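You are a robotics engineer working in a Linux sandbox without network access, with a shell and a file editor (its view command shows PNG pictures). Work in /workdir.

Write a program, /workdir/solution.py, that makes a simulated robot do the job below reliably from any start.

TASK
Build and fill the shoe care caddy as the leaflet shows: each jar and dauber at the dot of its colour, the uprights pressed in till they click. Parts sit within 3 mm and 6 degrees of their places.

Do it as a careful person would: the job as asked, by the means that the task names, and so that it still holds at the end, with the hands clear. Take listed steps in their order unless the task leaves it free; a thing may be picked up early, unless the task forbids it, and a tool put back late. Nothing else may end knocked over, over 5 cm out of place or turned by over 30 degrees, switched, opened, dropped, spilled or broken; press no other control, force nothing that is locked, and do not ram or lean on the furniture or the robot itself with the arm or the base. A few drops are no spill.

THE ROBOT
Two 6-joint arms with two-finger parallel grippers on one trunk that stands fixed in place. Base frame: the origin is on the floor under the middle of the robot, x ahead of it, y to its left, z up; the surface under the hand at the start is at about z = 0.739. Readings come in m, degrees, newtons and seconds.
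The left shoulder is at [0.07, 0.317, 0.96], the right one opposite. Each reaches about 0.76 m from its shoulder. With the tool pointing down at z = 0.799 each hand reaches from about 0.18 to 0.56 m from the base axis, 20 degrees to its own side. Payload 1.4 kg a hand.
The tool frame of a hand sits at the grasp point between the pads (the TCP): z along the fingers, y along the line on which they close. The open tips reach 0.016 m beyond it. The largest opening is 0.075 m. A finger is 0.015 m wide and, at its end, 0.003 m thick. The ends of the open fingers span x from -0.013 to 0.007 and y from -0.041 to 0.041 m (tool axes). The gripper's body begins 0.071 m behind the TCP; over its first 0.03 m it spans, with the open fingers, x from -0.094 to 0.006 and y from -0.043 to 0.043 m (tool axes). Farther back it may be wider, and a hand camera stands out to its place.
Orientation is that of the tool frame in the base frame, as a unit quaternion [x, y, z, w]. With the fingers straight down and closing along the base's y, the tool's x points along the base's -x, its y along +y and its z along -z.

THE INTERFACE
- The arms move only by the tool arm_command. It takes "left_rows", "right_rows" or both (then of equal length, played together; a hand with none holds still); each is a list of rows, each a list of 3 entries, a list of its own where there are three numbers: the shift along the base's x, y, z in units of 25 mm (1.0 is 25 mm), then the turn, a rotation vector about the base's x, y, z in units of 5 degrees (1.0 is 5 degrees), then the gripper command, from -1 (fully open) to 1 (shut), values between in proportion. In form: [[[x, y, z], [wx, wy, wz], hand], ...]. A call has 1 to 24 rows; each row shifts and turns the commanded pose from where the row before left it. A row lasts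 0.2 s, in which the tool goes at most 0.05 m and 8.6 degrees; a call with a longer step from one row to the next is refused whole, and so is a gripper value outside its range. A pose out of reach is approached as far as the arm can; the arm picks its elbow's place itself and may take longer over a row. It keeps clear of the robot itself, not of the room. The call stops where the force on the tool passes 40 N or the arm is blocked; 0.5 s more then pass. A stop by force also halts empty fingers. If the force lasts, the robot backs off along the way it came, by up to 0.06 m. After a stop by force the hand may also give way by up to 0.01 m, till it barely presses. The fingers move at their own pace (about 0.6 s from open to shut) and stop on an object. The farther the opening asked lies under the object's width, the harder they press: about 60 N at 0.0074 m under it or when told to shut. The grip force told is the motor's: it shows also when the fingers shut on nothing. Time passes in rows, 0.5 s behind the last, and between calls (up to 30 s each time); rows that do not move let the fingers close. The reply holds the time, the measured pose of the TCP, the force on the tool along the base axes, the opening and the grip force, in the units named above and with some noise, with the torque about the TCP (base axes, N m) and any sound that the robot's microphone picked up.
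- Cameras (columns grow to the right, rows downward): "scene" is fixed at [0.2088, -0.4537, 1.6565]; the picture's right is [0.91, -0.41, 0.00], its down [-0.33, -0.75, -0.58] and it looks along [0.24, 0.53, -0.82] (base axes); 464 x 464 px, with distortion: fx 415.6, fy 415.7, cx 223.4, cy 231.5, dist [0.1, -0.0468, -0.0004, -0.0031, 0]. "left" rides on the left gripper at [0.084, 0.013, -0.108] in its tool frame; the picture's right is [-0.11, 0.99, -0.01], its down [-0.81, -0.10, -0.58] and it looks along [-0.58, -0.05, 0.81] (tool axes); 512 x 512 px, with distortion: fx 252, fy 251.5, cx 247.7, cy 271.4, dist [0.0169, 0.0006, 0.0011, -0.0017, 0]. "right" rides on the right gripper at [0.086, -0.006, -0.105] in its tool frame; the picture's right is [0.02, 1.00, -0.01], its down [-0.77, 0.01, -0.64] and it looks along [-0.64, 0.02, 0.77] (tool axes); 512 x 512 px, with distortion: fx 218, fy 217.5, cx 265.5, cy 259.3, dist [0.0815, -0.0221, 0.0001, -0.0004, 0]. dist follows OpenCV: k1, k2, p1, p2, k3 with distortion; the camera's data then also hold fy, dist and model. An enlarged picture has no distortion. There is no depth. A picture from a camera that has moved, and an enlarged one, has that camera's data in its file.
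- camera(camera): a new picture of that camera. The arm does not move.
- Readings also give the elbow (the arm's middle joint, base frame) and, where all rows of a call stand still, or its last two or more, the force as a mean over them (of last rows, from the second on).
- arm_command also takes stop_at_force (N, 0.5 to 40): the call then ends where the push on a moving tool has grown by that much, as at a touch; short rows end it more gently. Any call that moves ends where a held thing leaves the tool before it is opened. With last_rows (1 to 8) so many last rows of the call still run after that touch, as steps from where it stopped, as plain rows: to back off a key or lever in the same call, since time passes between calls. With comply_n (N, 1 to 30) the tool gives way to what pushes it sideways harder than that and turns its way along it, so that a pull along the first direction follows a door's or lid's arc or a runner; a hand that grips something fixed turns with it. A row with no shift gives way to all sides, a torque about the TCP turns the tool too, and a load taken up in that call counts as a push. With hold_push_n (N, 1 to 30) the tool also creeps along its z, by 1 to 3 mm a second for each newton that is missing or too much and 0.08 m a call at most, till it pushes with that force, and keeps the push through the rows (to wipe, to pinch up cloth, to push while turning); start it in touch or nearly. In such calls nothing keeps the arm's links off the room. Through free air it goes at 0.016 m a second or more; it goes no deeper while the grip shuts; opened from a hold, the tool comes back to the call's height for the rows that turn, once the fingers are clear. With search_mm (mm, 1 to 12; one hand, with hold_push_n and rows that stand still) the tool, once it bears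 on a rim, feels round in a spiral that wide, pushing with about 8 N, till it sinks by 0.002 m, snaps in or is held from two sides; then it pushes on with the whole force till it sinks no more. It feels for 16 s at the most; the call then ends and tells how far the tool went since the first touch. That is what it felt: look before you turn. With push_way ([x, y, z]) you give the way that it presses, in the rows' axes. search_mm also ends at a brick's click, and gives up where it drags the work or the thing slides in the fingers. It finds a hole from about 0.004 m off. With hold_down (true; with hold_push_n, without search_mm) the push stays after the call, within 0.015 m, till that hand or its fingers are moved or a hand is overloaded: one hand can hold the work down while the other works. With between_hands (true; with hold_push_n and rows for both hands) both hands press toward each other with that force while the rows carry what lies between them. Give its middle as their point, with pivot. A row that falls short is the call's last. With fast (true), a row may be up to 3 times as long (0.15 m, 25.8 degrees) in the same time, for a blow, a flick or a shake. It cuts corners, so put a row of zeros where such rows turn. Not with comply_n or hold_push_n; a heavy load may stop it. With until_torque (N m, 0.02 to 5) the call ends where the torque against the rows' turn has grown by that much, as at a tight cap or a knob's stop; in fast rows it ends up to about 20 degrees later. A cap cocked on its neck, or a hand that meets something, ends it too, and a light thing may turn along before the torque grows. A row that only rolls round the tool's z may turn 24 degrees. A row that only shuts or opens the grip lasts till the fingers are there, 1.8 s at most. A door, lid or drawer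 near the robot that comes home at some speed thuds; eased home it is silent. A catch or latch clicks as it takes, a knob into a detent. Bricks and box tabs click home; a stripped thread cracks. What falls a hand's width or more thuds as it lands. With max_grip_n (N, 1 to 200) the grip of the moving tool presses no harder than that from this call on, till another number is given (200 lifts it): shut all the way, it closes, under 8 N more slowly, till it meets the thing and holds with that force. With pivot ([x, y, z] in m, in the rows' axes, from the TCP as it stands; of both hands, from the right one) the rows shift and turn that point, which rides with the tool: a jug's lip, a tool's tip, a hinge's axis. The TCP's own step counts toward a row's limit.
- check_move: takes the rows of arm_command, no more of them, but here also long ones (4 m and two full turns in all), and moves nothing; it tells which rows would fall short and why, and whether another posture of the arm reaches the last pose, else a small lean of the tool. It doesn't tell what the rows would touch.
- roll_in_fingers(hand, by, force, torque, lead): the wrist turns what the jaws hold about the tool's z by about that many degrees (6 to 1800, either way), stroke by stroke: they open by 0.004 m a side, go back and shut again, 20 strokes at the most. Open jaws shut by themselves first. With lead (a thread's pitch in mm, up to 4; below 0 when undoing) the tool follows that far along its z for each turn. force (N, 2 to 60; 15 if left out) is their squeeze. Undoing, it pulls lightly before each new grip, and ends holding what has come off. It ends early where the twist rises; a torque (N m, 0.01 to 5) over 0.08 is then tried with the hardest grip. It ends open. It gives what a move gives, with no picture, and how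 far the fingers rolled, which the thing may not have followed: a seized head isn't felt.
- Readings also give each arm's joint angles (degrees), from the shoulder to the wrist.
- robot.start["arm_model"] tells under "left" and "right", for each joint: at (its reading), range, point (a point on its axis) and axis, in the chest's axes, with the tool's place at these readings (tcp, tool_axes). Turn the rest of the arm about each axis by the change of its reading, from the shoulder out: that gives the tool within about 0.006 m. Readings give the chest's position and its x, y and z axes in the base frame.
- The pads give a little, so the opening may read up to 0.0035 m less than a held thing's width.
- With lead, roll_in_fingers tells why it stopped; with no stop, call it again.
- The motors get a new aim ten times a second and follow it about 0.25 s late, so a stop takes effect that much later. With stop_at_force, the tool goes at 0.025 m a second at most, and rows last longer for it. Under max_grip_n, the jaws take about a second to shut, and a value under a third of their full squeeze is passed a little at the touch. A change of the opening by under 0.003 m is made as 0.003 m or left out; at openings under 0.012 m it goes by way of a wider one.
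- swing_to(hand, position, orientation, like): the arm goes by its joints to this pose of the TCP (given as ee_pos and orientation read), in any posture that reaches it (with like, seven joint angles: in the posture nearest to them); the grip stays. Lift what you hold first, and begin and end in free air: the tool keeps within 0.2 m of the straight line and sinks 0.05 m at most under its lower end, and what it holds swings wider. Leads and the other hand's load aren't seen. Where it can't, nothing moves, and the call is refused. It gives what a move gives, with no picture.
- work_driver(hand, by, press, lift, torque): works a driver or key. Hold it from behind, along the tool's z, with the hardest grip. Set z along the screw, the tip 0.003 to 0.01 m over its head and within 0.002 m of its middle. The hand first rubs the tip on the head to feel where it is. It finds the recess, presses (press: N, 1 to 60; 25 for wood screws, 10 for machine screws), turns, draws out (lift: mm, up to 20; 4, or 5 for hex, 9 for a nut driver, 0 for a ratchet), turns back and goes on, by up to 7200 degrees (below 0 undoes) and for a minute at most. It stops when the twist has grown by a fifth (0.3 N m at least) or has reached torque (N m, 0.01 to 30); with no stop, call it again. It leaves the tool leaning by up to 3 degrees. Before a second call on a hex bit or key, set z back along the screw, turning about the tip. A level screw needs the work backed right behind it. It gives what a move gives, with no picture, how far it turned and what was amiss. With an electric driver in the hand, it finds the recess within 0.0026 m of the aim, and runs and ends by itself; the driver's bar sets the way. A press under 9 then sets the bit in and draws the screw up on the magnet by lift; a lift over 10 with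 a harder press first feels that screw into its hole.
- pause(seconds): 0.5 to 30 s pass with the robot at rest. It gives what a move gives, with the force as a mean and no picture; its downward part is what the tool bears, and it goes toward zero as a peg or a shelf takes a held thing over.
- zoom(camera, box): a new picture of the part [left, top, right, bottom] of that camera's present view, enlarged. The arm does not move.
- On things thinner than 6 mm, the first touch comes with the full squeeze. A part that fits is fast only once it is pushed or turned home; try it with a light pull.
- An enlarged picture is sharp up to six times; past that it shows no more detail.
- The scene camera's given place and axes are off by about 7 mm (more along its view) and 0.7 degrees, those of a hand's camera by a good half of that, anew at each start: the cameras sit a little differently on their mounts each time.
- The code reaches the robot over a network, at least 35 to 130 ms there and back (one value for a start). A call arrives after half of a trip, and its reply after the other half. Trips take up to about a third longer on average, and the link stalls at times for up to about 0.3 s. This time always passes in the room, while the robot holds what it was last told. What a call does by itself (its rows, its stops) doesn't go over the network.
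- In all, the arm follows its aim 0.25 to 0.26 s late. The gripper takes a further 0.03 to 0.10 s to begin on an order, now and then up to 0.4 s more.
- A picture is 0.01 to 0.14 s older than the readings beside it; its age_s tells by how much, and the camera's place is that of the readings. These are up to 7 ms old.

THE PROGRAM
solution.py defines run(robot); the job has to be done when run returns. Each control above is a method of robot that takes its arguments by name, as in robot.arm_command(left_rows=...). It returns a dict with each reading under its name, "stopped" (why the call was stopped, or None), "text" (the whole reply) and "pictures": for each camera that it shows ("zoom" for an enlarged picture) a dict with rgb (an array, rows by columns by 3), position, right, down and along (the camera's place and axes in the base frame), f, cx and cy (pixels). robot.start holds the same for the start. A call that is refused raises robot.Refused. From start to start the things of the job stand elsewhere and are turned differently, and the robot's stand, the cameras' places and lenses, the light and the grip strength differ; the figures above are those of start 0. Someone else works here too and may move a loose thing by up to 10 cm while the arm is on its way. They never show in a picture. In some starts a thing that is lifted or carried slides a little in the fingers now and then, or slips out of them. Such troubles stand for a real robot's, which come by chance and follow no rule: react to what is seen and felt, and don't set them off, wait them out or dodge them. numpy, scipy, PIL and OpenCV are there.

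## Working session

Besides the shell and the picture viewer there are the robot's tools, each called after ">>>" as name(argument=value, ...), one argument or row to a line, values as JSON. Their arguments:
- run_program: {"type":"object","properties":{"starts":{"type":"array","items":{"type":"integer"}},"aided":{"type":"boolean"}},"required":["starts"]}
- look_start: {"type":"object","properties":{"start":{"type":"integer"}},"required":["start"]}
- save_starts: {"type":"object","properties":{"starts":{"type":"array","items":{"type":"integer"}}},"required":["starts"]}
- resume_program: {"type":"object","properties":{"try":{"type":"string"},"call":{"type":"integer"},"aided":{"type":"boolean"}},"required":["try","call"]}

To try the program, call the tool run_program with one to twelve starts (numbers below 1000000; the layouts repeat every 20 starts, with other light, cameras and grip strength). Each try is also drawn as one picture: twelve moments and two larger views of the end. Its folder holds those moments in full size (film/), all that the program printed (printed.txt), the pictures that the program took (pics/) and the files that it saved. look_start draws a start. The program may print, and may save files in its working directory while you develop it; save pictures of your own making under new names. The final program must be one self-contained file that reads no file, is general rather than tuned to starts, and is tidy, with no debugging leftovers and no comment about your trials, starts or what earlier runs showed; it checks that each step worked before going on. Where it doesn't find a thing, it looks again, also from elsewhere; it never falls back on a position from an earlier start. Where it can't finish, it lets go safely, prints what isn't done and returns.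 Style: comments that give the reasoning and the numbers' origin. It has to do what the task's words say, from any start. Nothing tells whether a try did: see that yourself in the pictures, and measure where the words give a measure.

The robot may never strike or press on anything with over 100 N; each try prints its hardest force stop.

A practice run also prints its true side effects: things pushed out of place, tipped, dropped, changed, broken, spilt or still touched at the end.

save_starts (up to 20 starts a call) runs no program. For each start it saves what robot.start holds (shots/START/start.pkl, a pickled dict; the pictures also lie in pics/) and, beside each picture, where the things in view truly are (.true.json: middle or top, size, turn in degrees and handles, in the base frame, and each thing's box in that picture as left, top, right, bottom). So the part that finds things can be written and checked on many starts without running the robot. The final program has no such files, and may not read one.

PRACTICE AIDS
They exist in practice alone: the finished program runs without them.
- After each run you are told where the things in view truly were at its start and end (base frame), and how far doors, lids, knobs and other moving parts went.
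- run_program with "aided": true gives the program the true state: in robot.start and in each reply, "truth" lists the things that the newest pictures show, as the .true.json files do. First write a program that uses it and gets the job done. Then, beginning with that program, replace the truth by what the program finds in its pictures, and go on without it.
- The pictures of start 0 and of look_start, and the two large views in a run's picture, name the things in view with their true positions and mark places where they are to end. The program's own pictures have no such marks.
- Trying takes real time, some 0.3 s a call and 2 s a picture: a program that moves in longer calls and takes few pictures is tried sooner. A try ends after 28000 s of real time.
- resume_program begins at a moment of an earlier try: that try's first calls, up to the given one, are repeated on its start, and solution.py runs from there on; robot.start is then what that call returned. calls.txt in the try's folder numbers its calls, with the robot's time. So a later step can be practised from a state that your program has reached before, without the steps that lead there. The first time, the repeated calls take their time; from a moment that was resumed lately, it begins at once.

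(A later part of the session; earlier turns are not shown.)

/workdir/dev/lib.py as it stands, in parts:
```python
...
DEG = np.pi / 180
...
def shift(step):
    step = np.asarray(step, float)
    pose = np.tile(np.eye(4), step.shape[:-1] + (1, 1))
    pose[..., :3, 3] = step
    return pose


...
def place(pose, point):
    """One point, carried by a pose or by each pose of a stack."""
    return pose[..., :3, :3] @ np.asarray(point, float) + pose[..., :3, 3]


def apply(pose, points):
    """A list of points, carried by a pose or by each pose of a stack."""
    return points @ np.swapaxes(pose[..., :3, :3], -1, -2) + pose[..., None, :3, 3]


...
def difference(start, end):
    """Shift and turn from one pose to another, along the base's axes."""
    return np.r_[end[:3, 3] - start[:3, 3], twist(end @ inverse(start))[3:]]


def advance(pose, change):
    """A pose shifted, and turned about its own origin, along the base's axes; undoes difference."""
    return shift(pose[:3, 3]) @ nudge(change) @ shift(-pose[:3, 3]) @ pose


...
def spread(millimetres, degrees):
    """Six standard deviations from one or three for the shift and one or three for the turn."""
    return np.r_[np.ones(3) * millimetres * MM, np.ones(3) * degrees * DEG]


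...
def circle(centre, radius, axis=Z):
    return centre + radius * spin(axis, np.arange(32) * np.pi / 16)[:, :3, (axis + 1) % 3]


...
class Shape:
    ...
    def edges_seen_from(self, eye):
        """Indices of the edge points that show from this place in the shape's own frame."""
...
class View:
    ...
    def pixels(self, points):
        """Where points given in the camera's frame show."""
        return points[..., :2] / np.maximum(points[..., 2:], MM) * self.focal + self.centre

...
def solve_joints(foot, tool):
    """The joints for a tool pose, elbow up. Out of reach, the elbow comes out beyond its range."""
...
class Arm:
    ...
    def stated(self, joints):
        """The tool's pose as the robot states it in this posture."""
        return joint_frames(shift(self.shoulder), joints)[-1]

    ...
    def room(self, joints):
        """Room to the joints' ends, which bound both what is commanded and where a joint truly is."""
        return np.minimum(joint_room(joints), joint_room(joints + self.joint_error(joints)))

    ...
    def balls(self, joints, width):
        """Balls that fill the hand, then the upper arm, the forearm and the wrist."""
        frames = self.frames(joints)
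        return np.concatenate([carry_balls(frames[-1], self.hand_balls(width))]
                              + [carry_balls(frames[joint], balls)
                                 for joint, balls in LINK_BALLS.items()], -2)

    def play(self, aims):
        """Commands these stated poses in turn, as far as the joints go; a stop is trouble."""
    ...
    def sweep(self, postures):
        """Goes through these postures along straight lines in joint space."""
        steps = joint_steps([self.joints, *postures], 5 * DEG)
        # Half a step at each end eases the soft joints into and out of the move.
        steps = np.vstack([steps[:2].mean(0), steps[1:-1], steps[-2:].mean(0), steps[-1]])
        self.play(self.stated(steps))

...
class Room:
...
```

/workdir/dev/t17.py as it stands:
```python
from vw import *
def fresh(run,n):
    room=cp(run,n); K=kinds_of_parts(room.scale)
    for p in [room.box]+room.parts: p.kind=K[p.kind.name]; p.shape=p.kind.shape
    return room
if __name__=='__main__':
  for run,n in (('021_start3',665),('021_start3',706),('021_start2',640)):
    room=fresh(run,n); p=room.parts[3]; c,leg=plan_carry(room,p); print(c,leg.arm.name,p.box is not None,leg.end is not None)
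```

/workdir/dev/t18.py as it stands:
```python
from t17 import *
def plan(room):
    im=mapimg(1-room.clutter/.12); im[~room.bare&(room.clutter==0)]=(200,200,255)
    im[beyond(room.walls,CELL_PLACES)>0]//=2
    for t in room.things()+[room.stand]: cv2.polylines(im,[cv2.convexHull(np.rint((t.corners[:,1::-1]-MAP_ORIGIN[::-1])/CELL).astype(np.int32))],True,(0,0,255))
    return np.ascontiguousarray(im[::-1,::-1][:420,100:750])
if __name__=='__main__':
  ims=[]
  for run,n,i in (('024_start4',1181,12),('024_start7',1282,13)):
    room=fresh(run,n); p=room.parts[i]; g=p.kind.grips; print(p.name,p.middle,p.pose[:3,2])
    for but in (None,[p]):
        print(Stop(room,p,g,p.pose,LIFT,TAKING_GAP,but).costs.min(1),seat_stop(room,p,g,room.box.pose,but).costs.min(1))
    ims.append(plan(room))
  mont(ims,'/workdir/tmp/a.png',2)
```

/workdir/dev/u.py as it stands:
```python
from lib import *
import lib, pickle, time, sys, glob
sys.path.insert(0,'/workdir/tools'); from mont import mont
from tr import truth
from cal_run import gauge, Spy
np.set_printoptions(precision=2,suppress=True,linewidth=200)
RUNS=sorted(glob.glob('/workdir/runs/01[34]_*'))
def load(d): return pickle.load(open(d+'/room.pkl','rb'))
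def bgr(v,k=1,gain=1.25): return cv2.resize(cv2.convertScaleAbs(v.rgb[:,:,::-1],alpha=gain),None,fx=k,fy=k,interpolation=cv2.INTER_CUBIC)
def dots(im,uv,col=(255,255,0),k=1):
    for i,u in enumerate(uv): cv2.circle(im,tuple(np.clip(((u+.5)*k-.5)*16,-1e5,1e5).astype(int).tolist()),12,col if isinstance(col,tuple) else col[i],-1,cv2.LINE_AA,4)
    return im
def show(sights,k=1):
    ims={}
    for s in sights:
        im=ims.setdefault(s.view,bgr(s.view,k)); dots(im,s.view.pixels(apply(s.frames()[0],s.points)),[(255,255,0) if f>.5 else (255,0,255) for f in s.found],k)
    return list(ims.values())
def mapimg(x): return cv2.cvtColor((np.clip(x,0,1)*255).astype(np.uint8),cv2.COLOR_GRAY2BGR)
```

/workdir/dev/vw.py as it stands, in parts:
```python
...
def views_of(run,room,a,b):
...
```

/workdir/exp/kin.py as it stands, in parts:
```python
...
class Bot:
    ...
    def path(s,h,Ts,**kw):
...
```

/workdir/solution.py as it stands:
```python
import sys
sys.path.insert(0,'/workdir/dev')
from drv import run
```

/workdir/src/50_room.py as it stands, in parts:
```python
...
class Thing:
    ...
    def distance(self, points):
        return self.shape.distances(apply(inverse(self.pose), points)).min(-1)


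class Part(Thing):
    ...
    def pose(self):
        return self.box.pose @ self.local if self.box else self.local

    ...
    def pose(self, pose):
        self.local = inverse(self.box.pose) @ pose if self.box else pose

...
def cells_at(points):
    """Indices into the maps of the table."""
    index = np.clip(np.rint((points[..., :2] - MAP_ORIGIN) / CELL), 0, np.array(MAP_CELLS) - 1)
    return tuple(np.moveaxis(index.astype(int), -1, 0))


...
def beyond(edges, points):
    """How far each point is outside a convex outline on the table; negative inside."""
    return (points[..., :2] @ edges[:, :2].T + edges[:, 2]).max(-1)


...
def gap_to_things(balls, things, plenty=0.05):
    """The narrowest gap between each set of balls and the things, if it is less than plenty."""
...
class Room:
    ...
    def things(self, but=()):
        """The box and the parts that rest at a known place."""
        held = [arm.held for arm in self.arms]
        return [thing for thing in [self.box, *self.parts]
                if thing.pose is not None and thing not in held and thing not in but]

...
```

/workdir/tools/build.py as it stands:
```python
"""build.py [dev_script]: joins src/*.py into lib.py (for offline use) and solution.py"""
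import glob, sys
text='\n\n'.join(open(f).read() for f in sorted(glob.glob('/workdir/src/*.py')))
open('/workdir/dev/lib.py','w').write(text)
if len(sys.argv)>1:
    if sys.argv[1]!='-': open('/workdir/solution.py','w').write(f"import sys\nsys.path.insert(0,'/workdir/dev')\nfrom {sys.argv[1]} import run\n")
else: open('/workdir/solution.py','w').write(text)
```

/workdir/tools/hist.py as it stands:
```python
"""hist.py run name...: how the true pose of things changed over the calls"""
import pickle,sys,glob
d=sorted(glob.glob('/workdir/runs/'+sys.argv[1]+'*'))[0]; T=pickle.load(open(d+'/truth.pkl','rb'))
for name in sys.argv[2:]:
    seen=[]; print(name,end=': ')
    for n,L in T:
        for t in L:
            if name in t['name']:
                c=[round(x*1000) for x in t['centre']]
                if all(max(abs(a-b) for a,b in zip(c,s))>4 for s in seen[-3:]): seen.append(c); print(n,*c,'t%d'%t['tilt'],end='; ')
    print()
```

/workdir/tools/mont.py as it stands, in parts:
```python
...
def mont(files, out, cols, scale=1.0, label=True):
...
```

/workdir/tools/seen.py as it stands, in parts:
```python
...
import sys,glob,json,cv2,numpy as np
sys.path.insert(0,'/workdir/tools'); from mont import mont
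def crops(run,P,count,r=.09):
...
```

```bash
cd /workdir && python - <<'E'
import sys; sys.path.insert(0,'/workdir/tools'); from ed import *
sub('tools/L',"""    print(d[14:],' '.join(out).replace('. ','.')[:int(os.environ.get('N',1100))])""","""    text=' '.join(out).replace('. ','.').replace('Trouble: there is no way to bring the','noway')
    if not os.environ.get('ALL'): text=re.sub(r'\\|\\d+\\w\\w [LR][0-3]\\.\\d (?=\\|)','',text)
    print(d[14:],text[:int(os.environ.get('N',800))])""")
E
tools/L 025
```

```text
025_start10 ...............{BOX 243 18.3 [9.8 9.8]} ..|330di R1.0 (LAST LOOK 0.71 [-0.2 0.4 -0.5 -0.1 0.0.2]) |407di R1.0 (LAST LOOK 0.76 [-1.1 0.2 -0.6 -0.2 0.5 0.1]) |691ja L4.3 |1095ba L6.6 {!! 1164 heard: pop, pop} {!! 1202 heard: pop} {!! 1205 heard: pop} (SEATED 0.83 [-0.5 -0.5 1.7 -1.5 0.4 0.2] True) |1295pe R2.6 (SEATED 0.87 [-0.1 -0.1 -2.2 -0.1 -0.8 -0.] True) {The caddy is built and filled.}
lo0.6 br1.3 ba0.6 sh0.2 up1.5 pe1.9 sh0.9 up1.4 pe1.1 ja1.2 da1.1 ja0.9 da0.5 ja1.6 da1.6
025_start11 ...............{BOX 746 9.5 [8.5 8.7]} |617ja L3.3 {box is not where it was.} (bo63) (bo65) (bo45) (bo44) {box is not to be found.} (bo50) .|873da L1.2 (SEATED 0.82 [ 1.6 0.5 -0.8 0.1 -0.3 0.] True) |1228ba Linf .|1253ba R4.1 |1315pe R4.1 |1373pe R2.8 {!! 1421 heard: pop} (SEATED 0.94 [-0.6 0.3 -1.5 0.1 -1.2 0.] True) {The caddy is built and filled.}
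lo0.8 br0.5 ba0.8 sh0.5 up0.8 pe1.3 sh1.1 up1.0 pe1.2 ja1.6 da1.4 ja2.4 da0.8 ja1.5 da1.2
025_start12 ...............{BOX 183 13.2 [11.9 12.]} |330di Linf {noway short divider to its place} .|367di Linf {noway short divider to its place} .|405di Linf {noway short divider to its place} ..|452di Linf {noway short divider to its place} .|498di Linf {noway short divider to its place} ..|548di Linf {noway short divider to its place} ..|599di Linf {noway short divider to its place} ...|657di Linf {noway short divider to its place} {Not done: short divider, brush, black jar, brown jar, red jar, b}
lo1.0 sh1.2
025_start13 ...............{BOX 598 13.7 [7.7.]} .|356di R1.3 (LAST LOOK 0.65 [-1.6 0.4 -0.9 0.1 -0.7 0.6]) |1024ba Linf (ba71) |1167pe R3.7 {The caddy is built and filled.}
lo0.8 br0.9 ba0.8 sh0.7 up0.3 pe0.8 sh0.6 up0.5 pe0.9 ja1.6 da1.4 ja1.3 da1.1 ja1.2 da1.2
025_start8 ...............{BOX 354 17.1 [9.5 9.6]} (LAST LOOK 0.11 [-0.3 1.3 0.1 0.1 0.1 -0.2]) {box is not where it was.} (bo28) .|422br R3.1 (SEATED 0.82 [-0.2 -1.6 0.5 1.0.2 0.] True) |587ja L1.9 {!! 604 row 1 (left hand): the force on the tool passed its limit} {left arm was stopped: row 1 (left hand): the force on the tool p} |635ja L1.9 {!! 652 row 1 (left hand): the force on the tool passed its limit} {left arm was stopped: row 1 (left hand): the force on the tool p} |688ja L1.9 {box is not where it was.} .|1309ba L6.4 (ba74) |1384pe R13.7via .|1416pe R5.0 |1471pe R7.7 (SEATED 0.96 [ 0.5 -0.3 -1.7 -0.-2.5 -0.] True) {The caddy is built and filled.}
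lo0.6 br2.2 ba1.7 sh0.3 up1.5 pe1.5!t45,y5 sh0.9 up1.1 pe1.1 ja1.3 da0.5 ja1.3 da0.6 ja2.1 da0.8
025_start9 ...............{BOX 268 20.3 [10.5 10.5]} ..|519ja L6.3 {jaws closed to 0 mm, which is not the black jar.} ....|581ja Linf (LAST LOOK 0.35 [-4.5 9.1 -0.6 0.2 0.1 0.2]) {black jar is not where it was.} ...|634ja Linf {jaws closed to 0 mm, which is not the black jar.} ...|702ja Linf {noway black jar to its place.} (bo0) (bo0) (bo42) (bo12) {box is not to be found.} (bo0) ...|826ja Linf {noway black jar to its place.} (bo0) ...|887ja Linf {noway black jar to its place.} (bo0) (bo0) (bo36) (bo17) {box is not to be found.} {Not done: black jar, brown jar, red jar, black dauber, brown dau}
lo0.3 br0.6 sh0.9 sh0.7
```

```bash
cd /workdir && for r in runs/02[45]_*; do echo -n "${r:5} "; grep -E 'heard|CHECKPOINT' $r/log.txt | awk '/CHECK/{n=$(NF-2)} /heard/{$1="";$3="";printf "%s:%s ", substr(n,1,2),$0}' | sed 's/  */ /g'; echo; done; tools/L 025_start10 1110 1225 | cut -c1-56 | paste - - | cut -c1-130
```

```text
024_start4 up: 1089 snap up: 1175 snap 
024_start5 up: 930 snap up: 1011 snap 
024_start6 up: 995 snap up: 1081 snap 
024_start7 up: 1113 snap up: 1196 snap 
025_start10 up: 1010 snap up: 1089 snap ba: 1164 pop, pop ba: 1167 snap ba: 1202 pop ba: 1205 pop 
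025_start11 up: 1160 snap up: 1222 snap pe: 1421 pop pe: 1424 snap 
025_start12 
025_start13 up: 941 snap up: 1018 snap 
025_start8 up: 1225 snap up: 1303 snap 
025_start9 
 1120 off 0.2 -1.4 56.7 rot 6.4 0.5 -0.1 push 0 0 0 m 81	 1127 off -4.5 19.0 39.3 rot 4.2 0.2 -0.0 push 0 0 0 m 8
 1134 off -4.2 17.2 39.7 rot 4.2 0.6 0.2 push 1 0 -3 m 8	 1141 off -3.0 20.1 38.5 rot 4.5 0.1 -0.1 push 0 -0 -3 m
 1148 off -3.6 18.1 38.2 rot 4.2 0.2 -0.1 push 1 -2 -3 m	 1151 off -2.7 14.5 38.1 rot 3.6 0.2 0.4 push 1 -4 -8 m 
 1154 off -0.7 13.5 38.2 rot 3.6 0.1 0.4 push 0 -2 -8 m 	 1157 off -0.6 13.6 38.1 rot 3.2 0.1 0.4 push -0 -4 -13 
 1160 off -0.9 13.5 38.4 rot 3.0 0.0 0.4 push -0 -4 -13 	 1163 off -0.8 13.5 38.4 rot 3.0 0.0 0.3 push -0 -11 -18
!! 1164 heard: pop, pop	 1166 off -5.8 6.7 38.2 rot 0.7 0.4 -0.6 push 3 -4 -18 m
!! 1167 heard: snap	 1174 off -0.9 7.5 43.1 rot 1.7 0.1 0.2 push 0 0 0 m 87 
 1181 off 0.1 3.1 40.2 rot 0.5 0.4 -0.0 push -1 -0 3 m 8	 1188 off 0.7 2.2 40.7 rot 0.1 0.0 -0.3 push -0 -2 0 m 8
 1195 off 0.9 0.7 40.6 rot 0.3 0.1 -0.2 push -2 -1 2 m 8	 1198 off -0.1 0.2 35.5 rot -0.3 0.3 -0.0 push -2 -1 1 m
 1201 off 0.3 -0.4 30.4 rot -0.6 -1.5 0.3 push -1 -1 2 m	!! 1202 heard: pop
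 1204 off 0.8 -0.5 23.1 rot -0.1 -1.4 0.3 push -1 -0 4 m	!! 1205 heard: pop
 1207 off -0.2 -0.7 18.1 rot 0.3 0.2 -0.0 push -1 0 4 m 	 1210 off -0.3 -0.2 17.5 rot 0.5 0.3 0.0 push -1 -0 0 m 
 1213 off -0.2 -0.7 13.7 rot 0.0 0.2 -0.2 push -1 1 4 m 	 1216 off -0.3 0.3 11.4 rot 0.6 0.2 -0.2 push -1 -0 1 m 
 1219 off -0.2 -0.3 7.0 rot -0.0 0.1 0.1 push -1 2 0 m 8	 1222 off -0.1 -0.1 4.8 rot -0.1 0.1 0.2 push -1 -0 -2 m
 1225 off 0.1 -0.0 0.9 rot 0.1 0.4 0.1 push -1 0 -3 m 80	
```

```bash
cd /workdir/dev && python mv.py 025_start10 1117 1126 | cut -c1-75; cd ..; tools/L 025_start11 1392 1436 | cut -c1-56 | paste - - | cut -c1-130; tools/L 025_start8 587 720 | cut -c1-200 | grep -v CLOSE; cd dev; python mv.py 025_start8 600 606
```

```text
025_start10
1117 l 1 q -50 36 -26 81 0 99 lead 0 0 -1 1 1 1 F1 bar arms 63 -18 -80 stan
1118 l 1 q -50 36 -26 82 0 99 lead 0 -1 -1 0 1 1 F8 bar arms 64 -18 -80 sta
1121 l 2 q -51 45 -39 87 0 99 lead 0 -1 0 0 1 0 F1 bar arms 52 -18 -80 stan
1122 l 3 q -51 45 -38 87 0 99 lead 0 0 -1 1 0 1 F9 bar arms 55 11 -50 stand
1123 l 3 q -51 45 -39 87 0 99 lead 0 -1 0 0 0 1 F5 bar arms 53 -18 -80 stan
1124 l 3 q -51 45 -38 87 0 99 lead 0 -1 0 0 0 1 F2 bar arms 56 -18 -80 stan
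1125 l 3 q -51 45 -38 87 0 99 lead 0 -1 0 0 0 1 F3 bar arms 56 -18 -80 stan
 1397 off -2.2 1.5 47.5 rot -0.0 -0.5 -0.0 push 0 0 0 m 	 1402 off 0.1 -0.4 39.2 rot 0.2 0.3 -0.0 push 0 0 0 m 99
 1405 off 0.2 -1.0 34.7 rot 0.2 0.1 -0.0 push -0 1 -1 m 	 1408 off -0.0 -0.4 30.0 rot 0.3 0.3 -0.0 push -0 2 -1 m
 1411 off 0.6 -0.4 26.8 rot -0.1 0.4 0.0 push -1 2 -2 m 	 1414 off 2.1 0.2 20.2 rot -0.3 -2.3 -0.0 push -1 1 -1 m
 1417 off 1.2 0.4 15.0 rot -0.0 -0.4 -0.0 push -2 1 -0 m	 1420 off 1.1 0.5 13.1 rot 0.2 -0.2 0.0 push -3 0 -3 m 9
!! 1421 heard: pop	 1423 off 0.4 0.4 6.3 rot -0.4 0.9 0.0 push -4 -0 -2 m 9
!! 1424 heard: snap	 1426 off -0.2 0.6 3.6 rot 0.7 0.5 -0.0 push -4 -1 -4 m 
 1429 off -0.5 0.3 -1.3 rot 0.3 0.2 -0.0 push -4 -0 -3 m	SEATED 0.94 [-0.6 0.3 -1.5 0.1 -1.2 0. ] True
The caddy is built and filled.	
CHECKPOINT 587 brown jar cpu 144
PLAN 1.9 left False
LAST LOOK 0.96 [ 0.9 2.5 1.4 0.1 -0.1 0. ]
!! 604 stopped in row 1 (left hand): the force on the tool passed its limit at 44 N (the readings are from after the stop); the commanded pose is now the measured one
Trouble: the left arm was stopped: stopped in row 1 (left hand): the force on the tool passed its limit at 44 N (the readings are from after the stop); the commanded pose is now the measured one.
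CHECKPOINT 635 brown jar cpu 152
PLAN 1.9 left False
LAST LOOK 0.96 [ 0.8 1.2 0.6 0.1 -0. 0. ]
!! 652 stopped in row 1 (left hand): the force on the tool passed its limit at 43 N (the readings are from after the stop); the commanded pose is now the measured one
Trouble: the left arm was stopped: stopped in row 1 (left hand): the force on the tool passed its limit at 43 N (the readings are from after the stop); the commanded pose is now the measured one.
CHECKPOINT 688 brown jar cpu 160
PLAN 1.9 left False
LAST LOOK 0.96 [ 0.2 1.6 -0.3 0. 0. 0. ]
GRASP 48.2 50.2
 715 off 1.0 -1.2 49.0 rot -0.0 0.8 0.0 push 0 0 0 m 78 85 89 89
025_start8
600 l 1 q 29 41 6 49 3 27 lead 4 2 1 -4 5 2 F20  arms 524 0 -9 stand 84 3 tcp 331 492 785
601 l 1 q 29 41 7 48 3 27 lead 5 3 1 -4 6 2 F21  arms 524 0 -9 stand 84 3 tcp 331 492 784
602 l 1 q 29 41 7 48 3 27 lead 5 3 1 -3 6 2 F21  arms 524 0 -9 stand 84 3 tcp 330 492 783
603 l 1 q 29 41 7 48 3 27 lead 5 3 1 -3 7 3 F21  arms 524 0 -9 stand 84 3 tcp 330 492 783
604 l 1 q 30 41 7 49 3 26 lead 0 0 0 0 0 0 F2  arms 524 0 -9 stand 83 3 tcp 327 492 781
605 l 1 q 29 41 7 48 2 26 lead 0 0 0 0 0 0 F2  arms 524 0 -9 stand 83 3 tcp 330 490 781
606 l 6 q 29 38 2 57 2 26 lead 0 -1 -1 1 1 0 F3  arms 523 0 -9 stand 91 3 tcp 333 489 818
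```

```bash
cd /workdir/dev && cat > t20.py <<'E'
from t18 import *
run='025_start8'; room=fresh(run,587); M=[m for m in pickle.load(open('../runs/'+run+'/moves.pkl','rb')) if m[0]==602][0]; a=room.arms[0]; B=a.balls(M[5],M[8])
g=-beyond(room.walls,B)-B[:,3]; print('wall',g.min(),g.argmin()-HAND_COUNT,B[g.argmin()],'things',[(t.name,round(gap_to_things(B,[t])*1000),(t.distance(B[:,:3])-B[:,3]).argmin()-HAND_COUNT) for t in room.things() if gap_to_things(B,[t])<.04])
im=plan(room)[::-1,::-1].copy()
for b in B: r,c=cells_at(b); cv2.circle(im,(int(c)-100,int(r)-60),int(b[3]/CELL),(255,0,0))
V=views_of(run,room,590,600); mont([im[::-1,::-1][100:,:330],bgr(V[-1],.62)],'../tmp/a.png',2,1.4)
E
python t20.py; python mv.py 025_start8 592 599 | cut -c1-110
```

```text
wall 0.00748205390897606 -51 [0.34 0.54 0.84 0.01] things [('brown jar', 6, np.int64(-43)), ('red jar', 40, np.int64(-29))]
025_start8
593 l 4 q 29 38 5 52 3 27 lead 2 1 1 -2 1 1 F8  arms 523 0 -9 stand 90 3 tcp 335 490 807
594 l 2 q 29 39 6 50 3 27 lead 2 2 0 -2 2 1 F12  arms 523 0 -9 stand 88 3 tcp 334 490 795
595 l 1 q 29 40 5 50 3 27 lead 3 2 1 -2 3 1 F11  arms 523 0 -9 stand 86 3 tcp 332 490 792
596 l 1 q 29 40 5 51 3 27 lead 3 1 1 -2 3 1 F13  arms 523 0 -9 stand 86 3 tcp 332 491 792
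597 l 1 q 29 40 5 50 3 26 lead 3 1 1 -2 4 2 F14  arms 523 0 -9 stand 86 3 tcp 332 491 792
598 l 1 q 29 40 6 50 3 27 lead 4 1 1 -2 4 2 F16  arms 523 0 -9 stand 86 3 tcp 332 492 792
599 l 2 q 29 40 6 49 3 27 lead 4 2 1 -3 4 2 F19  arms 523 0 -9 stand 86 3 tcp 332 492 790
```

View /workdir/tmp/a.png

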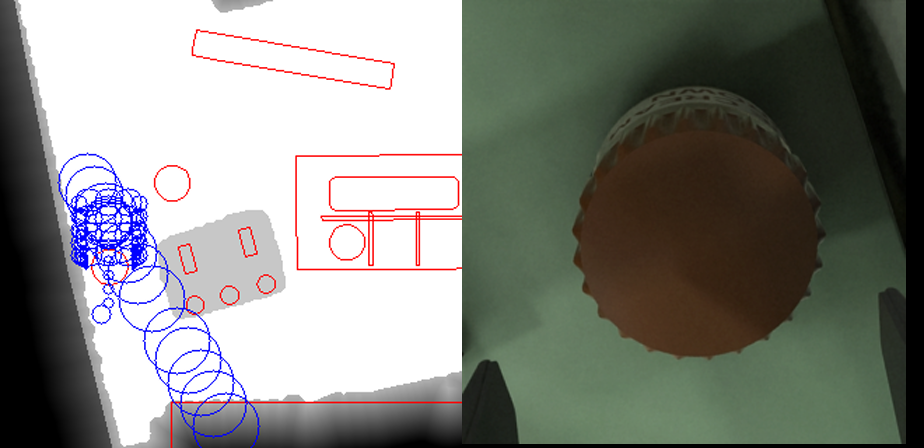

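```bash
cd /workdir && tools/L 025_start11 617 730 | cut -c1-70 | head -8; tools/L 025_start8 715 790 | cut -c1-70 | grep -B2 -A3 Trouble; tools/L 025_start9 519 582 | cut -c1-70 | head -5; cd dev; cat > t20.py <<'E'
from t18 import *
def over(run,ncp,a,b,things=lambda r:r.things()[:1],k=.55):
    room=fresh(run,ncp); ims=[]
    for v in views_of(run,room,a,b):
        im=bgr(v,k)
        for p in things(room): dots(im,v.pixels(apply(inverse(v.pose)@p.pose,p.shape.points[p.shape.edges_seen_from(place(inverse(p.pose),v.pose[:3,3]))][::3])),k=k)
        ims.append(cv2.putText(im,str(v.call),(3,14),0,.5,(0,255,255)))
    return ims
if __name__=='__main__':
    ims=[]
    for a in sys.argv[1:]:
        r,n,a,c=a.split(','); ims+=over(r,int(n),int(a),int(a)+60)[:int(c)]
    mont(ims,'../tmp/a.png',5)
E
python t20.py 025_start11,617,622,3 025_start9,519,520,1 025_start9,702,720,6; python ../tools/hist.py 025_start11 'caddy box' | cut -c1-300;  python ../tools/hist.py 025_start8 'caddy box' | cut -c1-300
```

```text
CHECKPOINT 617 red jar cpu 146
PLAN 3.3 left False
LAST LOOK 0.97 [ 3.6 0.9 2. 0.1 -0.1 0. ]
GRASP 47.4 49.7
 639 off 12.4 0.6 55.1 rot -0.3 -1.1 -0.0 push 0 0 0 m 77 79 83 81
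 646 off 0.4 -0.3 33.6 rot 0.1 0.3 -0.0 push 0 0 0 m 78 81 86 88
 649 off 0.8 -1.4 29.8 rot 0.3 -0.2 0.0 push 1 -0 -1 m 78 82 86 89
 652 off -0.6 -2.0 23.8 rot -0.2 0.3 0.0 push 1 2 -0 m 80 82 88 90
CHECKPOINT 519 black jar cpu 133
PLAN 6.3 left False
LAST LOOK 0.94 [ 0.4 2.7 -2.2 0.1 0.2 0.1]
GRASP 0.0 55.1
Trouble: the jaws closed to 0 mm, which is not the black jar.
caddy box: 1 415 5 755 t0; 717 399 26 755 t0; 
caddy box: 1 484 103 751 t0; 193 413 85 751 t0; 797 388 80 751 t0; 
```

View /workdir/tmp/a.png

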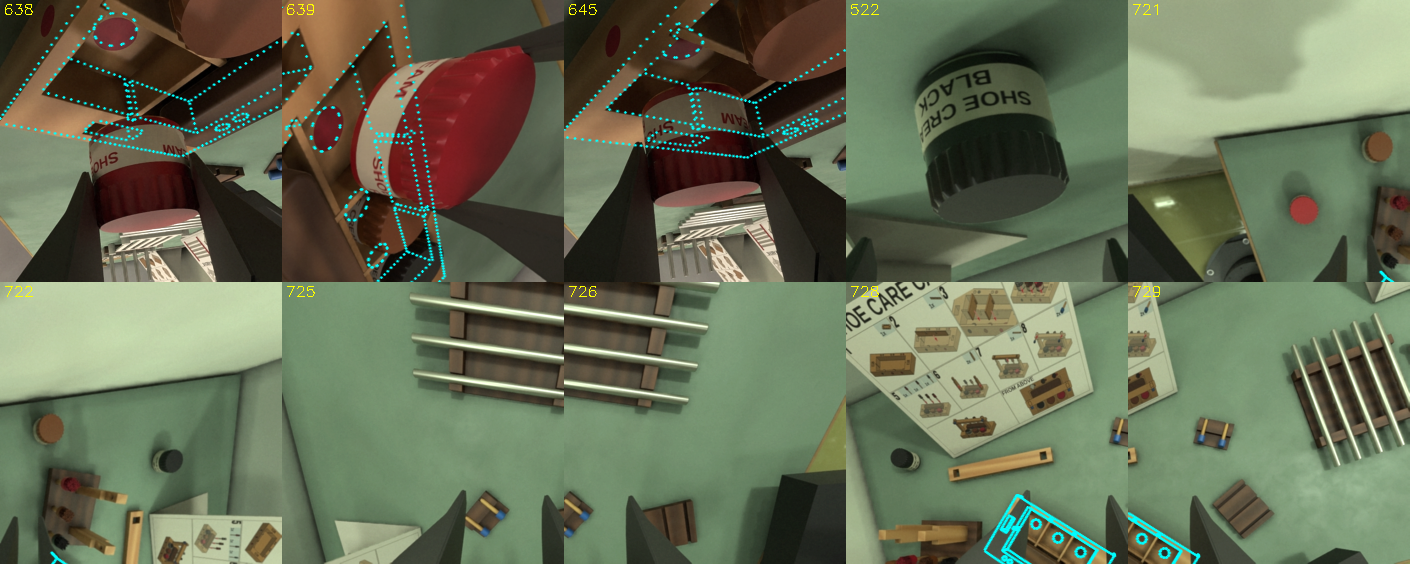

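```bash
cd /workdir && tools/L 025_start11 655 716 | cut -c1-66 | head -16; tools/L 025_start8 715 797 | cut -c1-66 | head -22 | tail -16; python tools/hist.py 025_start9 'black cream jar' | cut -c1-300; cd dev; python mv.py 025_start9 521 531 | cut -c1-110
```

```text
 655 off 0.9 1.1 19.9 rot 0.3 -0.2 0.0 push 0 1 -1 m 78 91 87 91
 658 off 0.8 0.9 14.6 rot 0.2 -0.3 0.0 push -1 -0 -1 m 78 92 87 92
 661 off -0.6 -0.4 10.3 rot -0.2 0.1 0.0 push 0 0 -1 m 79 92 89 94
 664 off -0.1 0.2 5.3 rot -0.1 0.3 0.0 push -0 0 -1 m 80 93 91 94
 667 off 2.7 2.3 2.7 rot 0.5 -0.5 0.0 push -3 -1 -3 m 80 92 91 95
 670 off 4.4 1.7 1.2 rot 0.5 -1.1 0.0 push -7 -2 -7 m 81 92 92 93
 673 off 4.7 1.2 1.2 rot 0.4 -1.3 0.0 push 0 -1 -0 m 80 92 92 93
 680 off 0.9 1.1 3.3 rot 0.1 -0.3 0.0 push -7 -3 -3 m 82 93 92 93
 687 off 0.3 1.3 3.3 rot -0.0 -0.0 -0.0 push -10 -7 -8 m 80 93 91 
 694 off 0.7 1.3 3.0 rot -0.0 -0.1 -0.0 push -16 -9 -14 m 80 92 92
 701 off 1.5 1.4 2.4 rot 0.1 -0.5 0.0 push -21 -13 -18 m 81 93 91 
 708 off 1.1 1.5 2.2 rot 0.3 0.0 -0.0 push -26 -17 -21 m 81 94 91 
 715 off 1.2 1.2 2.3 rot -0.1 -0.2 -0.0 push -30 -22 -23 m 80 94 9
Trouble: the box is not where it was.
CLOSE box 0.63 [-12. 19. -8.]
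CLOSE box 0.65 [-1. -2. -0.]
 728 off 0.4 -1.3 26.2 rot 0.1 -0.6 0.0 push -0 -1 -3 m 74 85 90 9
 731 off 0.6 0.6 20.6 rot 0.4 -0.7 0.0 push -0 -2 -2 m 78 82 94 92
 734 off -0.7 -1.0 15.3 rot -0.4 1.1 0.0 push 0 -0 -1 m 72 86 96 9
 737 off 1.8 0.6 11.1 rot 0.1 -0.2 0.0 push -1 -1 -2 m 84 85 96 93
 740 off 0.7 -0.1 6.5 rot 0.1 -0.3 0.0 push -1 -1 -3 m 86 85 94 93
 743 off 0.5 -1.8 -0.5 rot -0.7 -1.3 -0.0 push -1 0 -1 m 86 83 86 
 746 off 0.7 -1.3 -0.3 rot -0.6 -1.3 -0.0 push -0 -0 -0 m 85 82 88
 753 off -1.4 1.4 3.9 rot 0.2 -1.2 0.0 push -0 -2 -2 m 67 81 89 97
 760 off -0.6 1.1 3.9 rot 0.1 -0.9 0.0 push 1 -6 -17 m 67 83 91 98
 767 off 0.4 1.5 3.9 rot 0.2 -0.5 0.0 push 4 -12 -35 m 77 83 89 97
 774 off -2.0 0.6 -0.4 rot 0.2 1.0 -0.0 push 14 -18 -45 m 98 92 90
 781 off -2.1 0.7 -0.6 rot 0.2 0.2 -0.0 push 20 -22 -43 m 99 93 90
 788 off -2.1 0.6 -0.7 rot -0.1 0.3 0.0 push 28 -24 -39 m 99 93 90
 795 off 0.7 -0.1 -0.7 rot 0.0 -0.5 0.0 push 30 -24 -36 m 98 93 89
Trouble: the box is not where it was.
CLOSE box 0.88 [-24. -3. 2.]
black cream jar: 1 732 191 757 t0; 530 756 174 757 t0; 642 795 177 757 t0; 
025_start9
521 l 20 q -5 62 -35 19 -18 38 lead 0 0 0 0 0 0 F1  arms 426 5 -18 stand 111 3 tcp 686 216 814
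523 l 4 q -6 70 -46 21 -18 37 lead 0 0 0 0 0 0 F8  arms 424 5 -18 stand 102 3 tcp 703 206 792
524 l 1 q -6 72 -49 22 -18 37 lead 0 1 -2 1 1 0 F5  arms 425 5 -18 stand 105 3 tcp 707 206 786
525 l 2 q -6 78 -59 27 -17 37 lead 0 0 0 0 0 0 F6  arms 426 5 -18 stand 110 3 tcp 713 203 780
526 l 1 q -6 78 -59 26 -17 37 lead 0 -1 2 -1 0 0 F1  arms 426 5 -18 stand 110 3 tcp 715 201 780
527 l 1 q -6 77 -56 25 -17 37 lead 0 -1 0 0 0 0 F6  arms 426 5 -18 stand 109 3 tcp 710 202 770
528 l 2 q -6 77 -57 26 -17 37 lead 0 0 0 0 0 0 F3  arms 425 5 -18 stand 109 3 tcp 713 202 781
529 l 1 q -6 77 -58 26 -17 37 lead 0 0 1 0 0 0 F3  arms 426 5 -18 stand 109 3 tcp 715 202 783
530 l 1 q -6 77 -57 25 -18 37 lead 0 0 -1 1 0 0 F4  arms 426 5 -18 stand 109 3 tcp 714 201 780
531 l 1 q -6 77 -58 26 -18 37 lead 0 -1 1 -1 0 0 F2  arms 426 5 -18 stand 109 3 tcp 715 201 783
```

```bash
cd /workdir && cat > dev/hunt.py <<'E'
from lib import *
import pickle
def run(robot):
    room=Room(robot); a=room.arms[1]; a.opening=.004; rng=np.random.default_rng(1); out=[]
    for q0 in ((10,20,0,70,0,0),(15,52,-50,25,-15,35),(35,30,-20,60,20,-60)):
        q0=np.array(q0)*DEG; a.sweep([q0]); T0=a.stated(q0)
        for rep in range(5):
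          for name,gain,rows in (('A',1,1),('B',1,3),('C',.6,1),('D',1,6),('E',.6,3)):
            T=advance(T0,rng.normal(size=6)*spread(12,1)); ch=difference(a.stated_tool,T); a.play([advance(a.aim,ch*(r+1)/4) for r in range(4)]); rec=[]
            for k in range(7):
                rec.append((difference(a.stated_tool,T),*[solve_joints(shift(a.shoulder),p) for p in (T,a.stated_tool,a.aim)],a.lead))
                if k<6: ch=gain*rec[-1][0]; a.play([advance(a.aim,ch*(r+1)/rows) for r in range(rows)])
            out.append((name,np.array(rec)))
    pickle.dump(out,open('hunt.pkl','wb'))
E
python tools/build.py hunt
```

```text
(no output)
```

>>> run_program(
  starts=[9],
  aided=true,
)

```text
start 9: the program ran to its end; ended at 632 s after 528 calls; force stops 0; side effects: none; picture: runs/026_start9/film.png
truly, at the start (base frame, m): caddy box middle [0.448, -0.066, 0.753], turned 64.0 degrees; long divider middle [0.391, -0.319, 0.749], turned -80.0 degrees; short divider middle [0.291, -0.336, 0.754], turned -170.0 degrees; short divider middle [0.331, -0.329, 0.754], turned -170.0 degrees; shine brush middle [0.409, -0.479, 0.757], turned 0.0 degrees; handle bar middle [0.638, -0.042, 0.742], turned -112.0 degrees; black cream jar middle [0.732, 0.191, 0.757], turned -19.0 degrees; black cream dauber middle [0.467, 0.155, 0.789], turned 165.0 degrees; brown cream jar middle [0.546, 0.349, 0.757], turned 71.0 degrees; brown cream dauber middle [0.497, 0.203, 0.789], turned -105.0 degrees; red cream jar middle [0.368, 0.306, 0.757], turned 70.0 degrees; red cream dauber middle [0.527, 0.25, 0.789], turned 151.0 degrees; peg middle [0.539, -0.35, 0.747], turned -137.0 degrees; peg middle [0.502, -0.386, 0.747], turned -137.0 degrees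; upright middle [0.577, 0.206, 0.816], turned 58.0 degrees; upright middle [0.528, 0.129, 0.816], turned 58.0 degrees
truly, at the end (base frame, m): caddy box middle [0.448, -0.066, 0.753], turned 64.0 degrees; long divider middle [0.391, -0.319, 0.749], turned -80.0 degrees; short divider middle [0.291, -0.336, 0.754], turned -170.0 degrees; short divider middle [0.331, -0.329, 0.754], turned -170.0 degrees; shine brush middle [0.409, -0.479, 0.757], turned 0.0 degrees; handle bar middle [0.638, -0.042, 0.742], turned -112.0 degrees; black cream jar middle [0.732, 0.191, 0.757], turned -19.0 degrees; black cream dauber middle [0.467, 0.155, 0.789], turned 165.0 degrees; brown cream jar middle [0.546, 0.349, 0.757], turned 71.0 degrees; brown cream dauber middle [0.497, 0.203, 0.789], turned -105.0 degrees; red cream jar middle [0.368, 0.306, 0.757], turned 70.0 degrees; red cream dauber middle [0.527, 0.25, 0.789], turned 151.0 degrees; peg middle [0.539, -0.35, 0.747], turned -137.0 degrees; peg middle [0.502, -0.386, 0.747], turned -137.0 degrees; upright middle [0.577, 0.206, 0.816], turned 58.0 degrees; upright middle [0.528, 0.129, 0.816], turned 58.0 degrees
```

```bash
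cd /workdir && cat > dev/t22.py <<'E'
import pickle,numpy as np,glob
np.set_printoptions(precision=2,suppress=True,linewidth=200)
O=pickle.load(open(sorted(glob.glob('/workdir/runs/*/hunt.pkl'))[-1],'rb'))
for n in sorted({n for n,_ in O}):
    R=np.array([r for m,r in O if m==n]); E=np.linalg.norm(R[:,:,0,:3],axis=-1)*1000
    print(n,np.median(E,0).round(1),'p85',np.percentile(E,85,axis=0).round(1),'far',np.median(E[len(E)//3:2*len(E)//3,2:]).round(1),'lead',np.percentile(np.linalg.norm(R[:,:,4,:3],axis=-1)*1000,[50,100]).round(1))
for n in 'AD':
    r=[r for m,r in O if m==n][1]
    for j in (0,1,2,3): print(n,j,'err',np.degrees(r[:,1,j]-r[:,2,j]),'lead',np.degrees(r[:,3,j]-r[:,2,j]))
E
python dev/t22.py
```

```text
A [2.5 1.9 1.8 1.9 1.9 1.4 1.1] p85 [5.6 3.2 3.2 3.5 3.5 2.8 2.6] far 2.8 lead [ 4.6 36.4]
B [1.9 0.9 1.  1.1 1.4 1.6 1.2] p85 [3.  2.1 1.5 2.1 3.3 3.  2.3] far 2.0 lead [ 5.1 49.5]
C [2.8 2.  1.  0.9 0.8 0.9 1. ] p85 [5.1 4.6 2.8 2.  1.9 2.1 2.7] far 1.9 lead [ 5.1 37.5]
D [3.2 1.3 1.3 1.8 1.4 1.5 1.6] p85 [4.5 2.4 2.3 2.7 3.7 3.2 4.3] far 2.0 lead [ 5.3 35.1]
E [2.1 1.5 1.1 0.7 1.2 1.1 0.8] p85 [4.3 3.  2.1 1.8 2.2 2.3 2.2] far 1.3 lead [ 5.5 34.9]
A 0 err [-0.03 -0.21  0.12  0.12  0.06  0.17 -0.05] lead [ 0.01 -0.21 -0.09  0.03  0.09  0.26  0.21]
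A 1 err [ 0.04  0.07 -0.38 -0.01  0.03 -0.08  0.06] lead [ 0.08  0.15 -0.23 -0.24 -0.21 -0.29 -0.23]
A 2 err [ 0.19  0.25  0.22 -0.45 -0.46  0.16 -0.02] lead [ 0.02  0.27  0.49  0.04 -0.42 -0.26 -0.29]
A 3 err [-0.11  0.04 -0.52  0.46  0.32 -0.07  0.2 ] lead [ 0.01  0.04 -0.47 -0.01  0.31  0.25  0.45]
D 0 err [-0.05 -0.   -0.05 -0.06 -0.06 -0.15  0.09] lead [ 0.31  0.31  0.25  0.19  0.14 -0.02  0.07]
D 1 err [ 0.7  -0.02 -0.08 -0.16 -0.16 -0.12 -0.11] lead [ 0.45  0.43  0.36  0.2   0.04 -0.08 -0.2 ]
D 2 err [-0.54  0.21  0.25  0.24  0.24 -0.28 -0.28] lead [-0.49 -0.28 -0.03  0.22  0.46  0.18 -0.09]
D 3 err [ 0.36 -0.17 -0.23 -0.22 -0.22  0.37  0.27] lead [ 0.38  0.22 -0.01 -0.23 -0.44 -0.08  0.19]
```

```bash
cd /workdir && ls && wc -l src/*.py
```

```text
dev
exp
pics
runs
shots
solution.py
src
start0
tmp
tools
    20 src/00_head.py
    80 src/10_geometry.py
   129 src/20_shapes.py
   163 src/25_kit.py
   219 src/30_vision.py
   263 src/40_arm.py
   190 src/50_room.py
   221 src/55_calibrate.py
   310 src/60_find.py
   224 src/65_plan.py
   103 src/70_handle.py
   228 src/75_seat.py
   134 src/80_job.py
  2284 total
```

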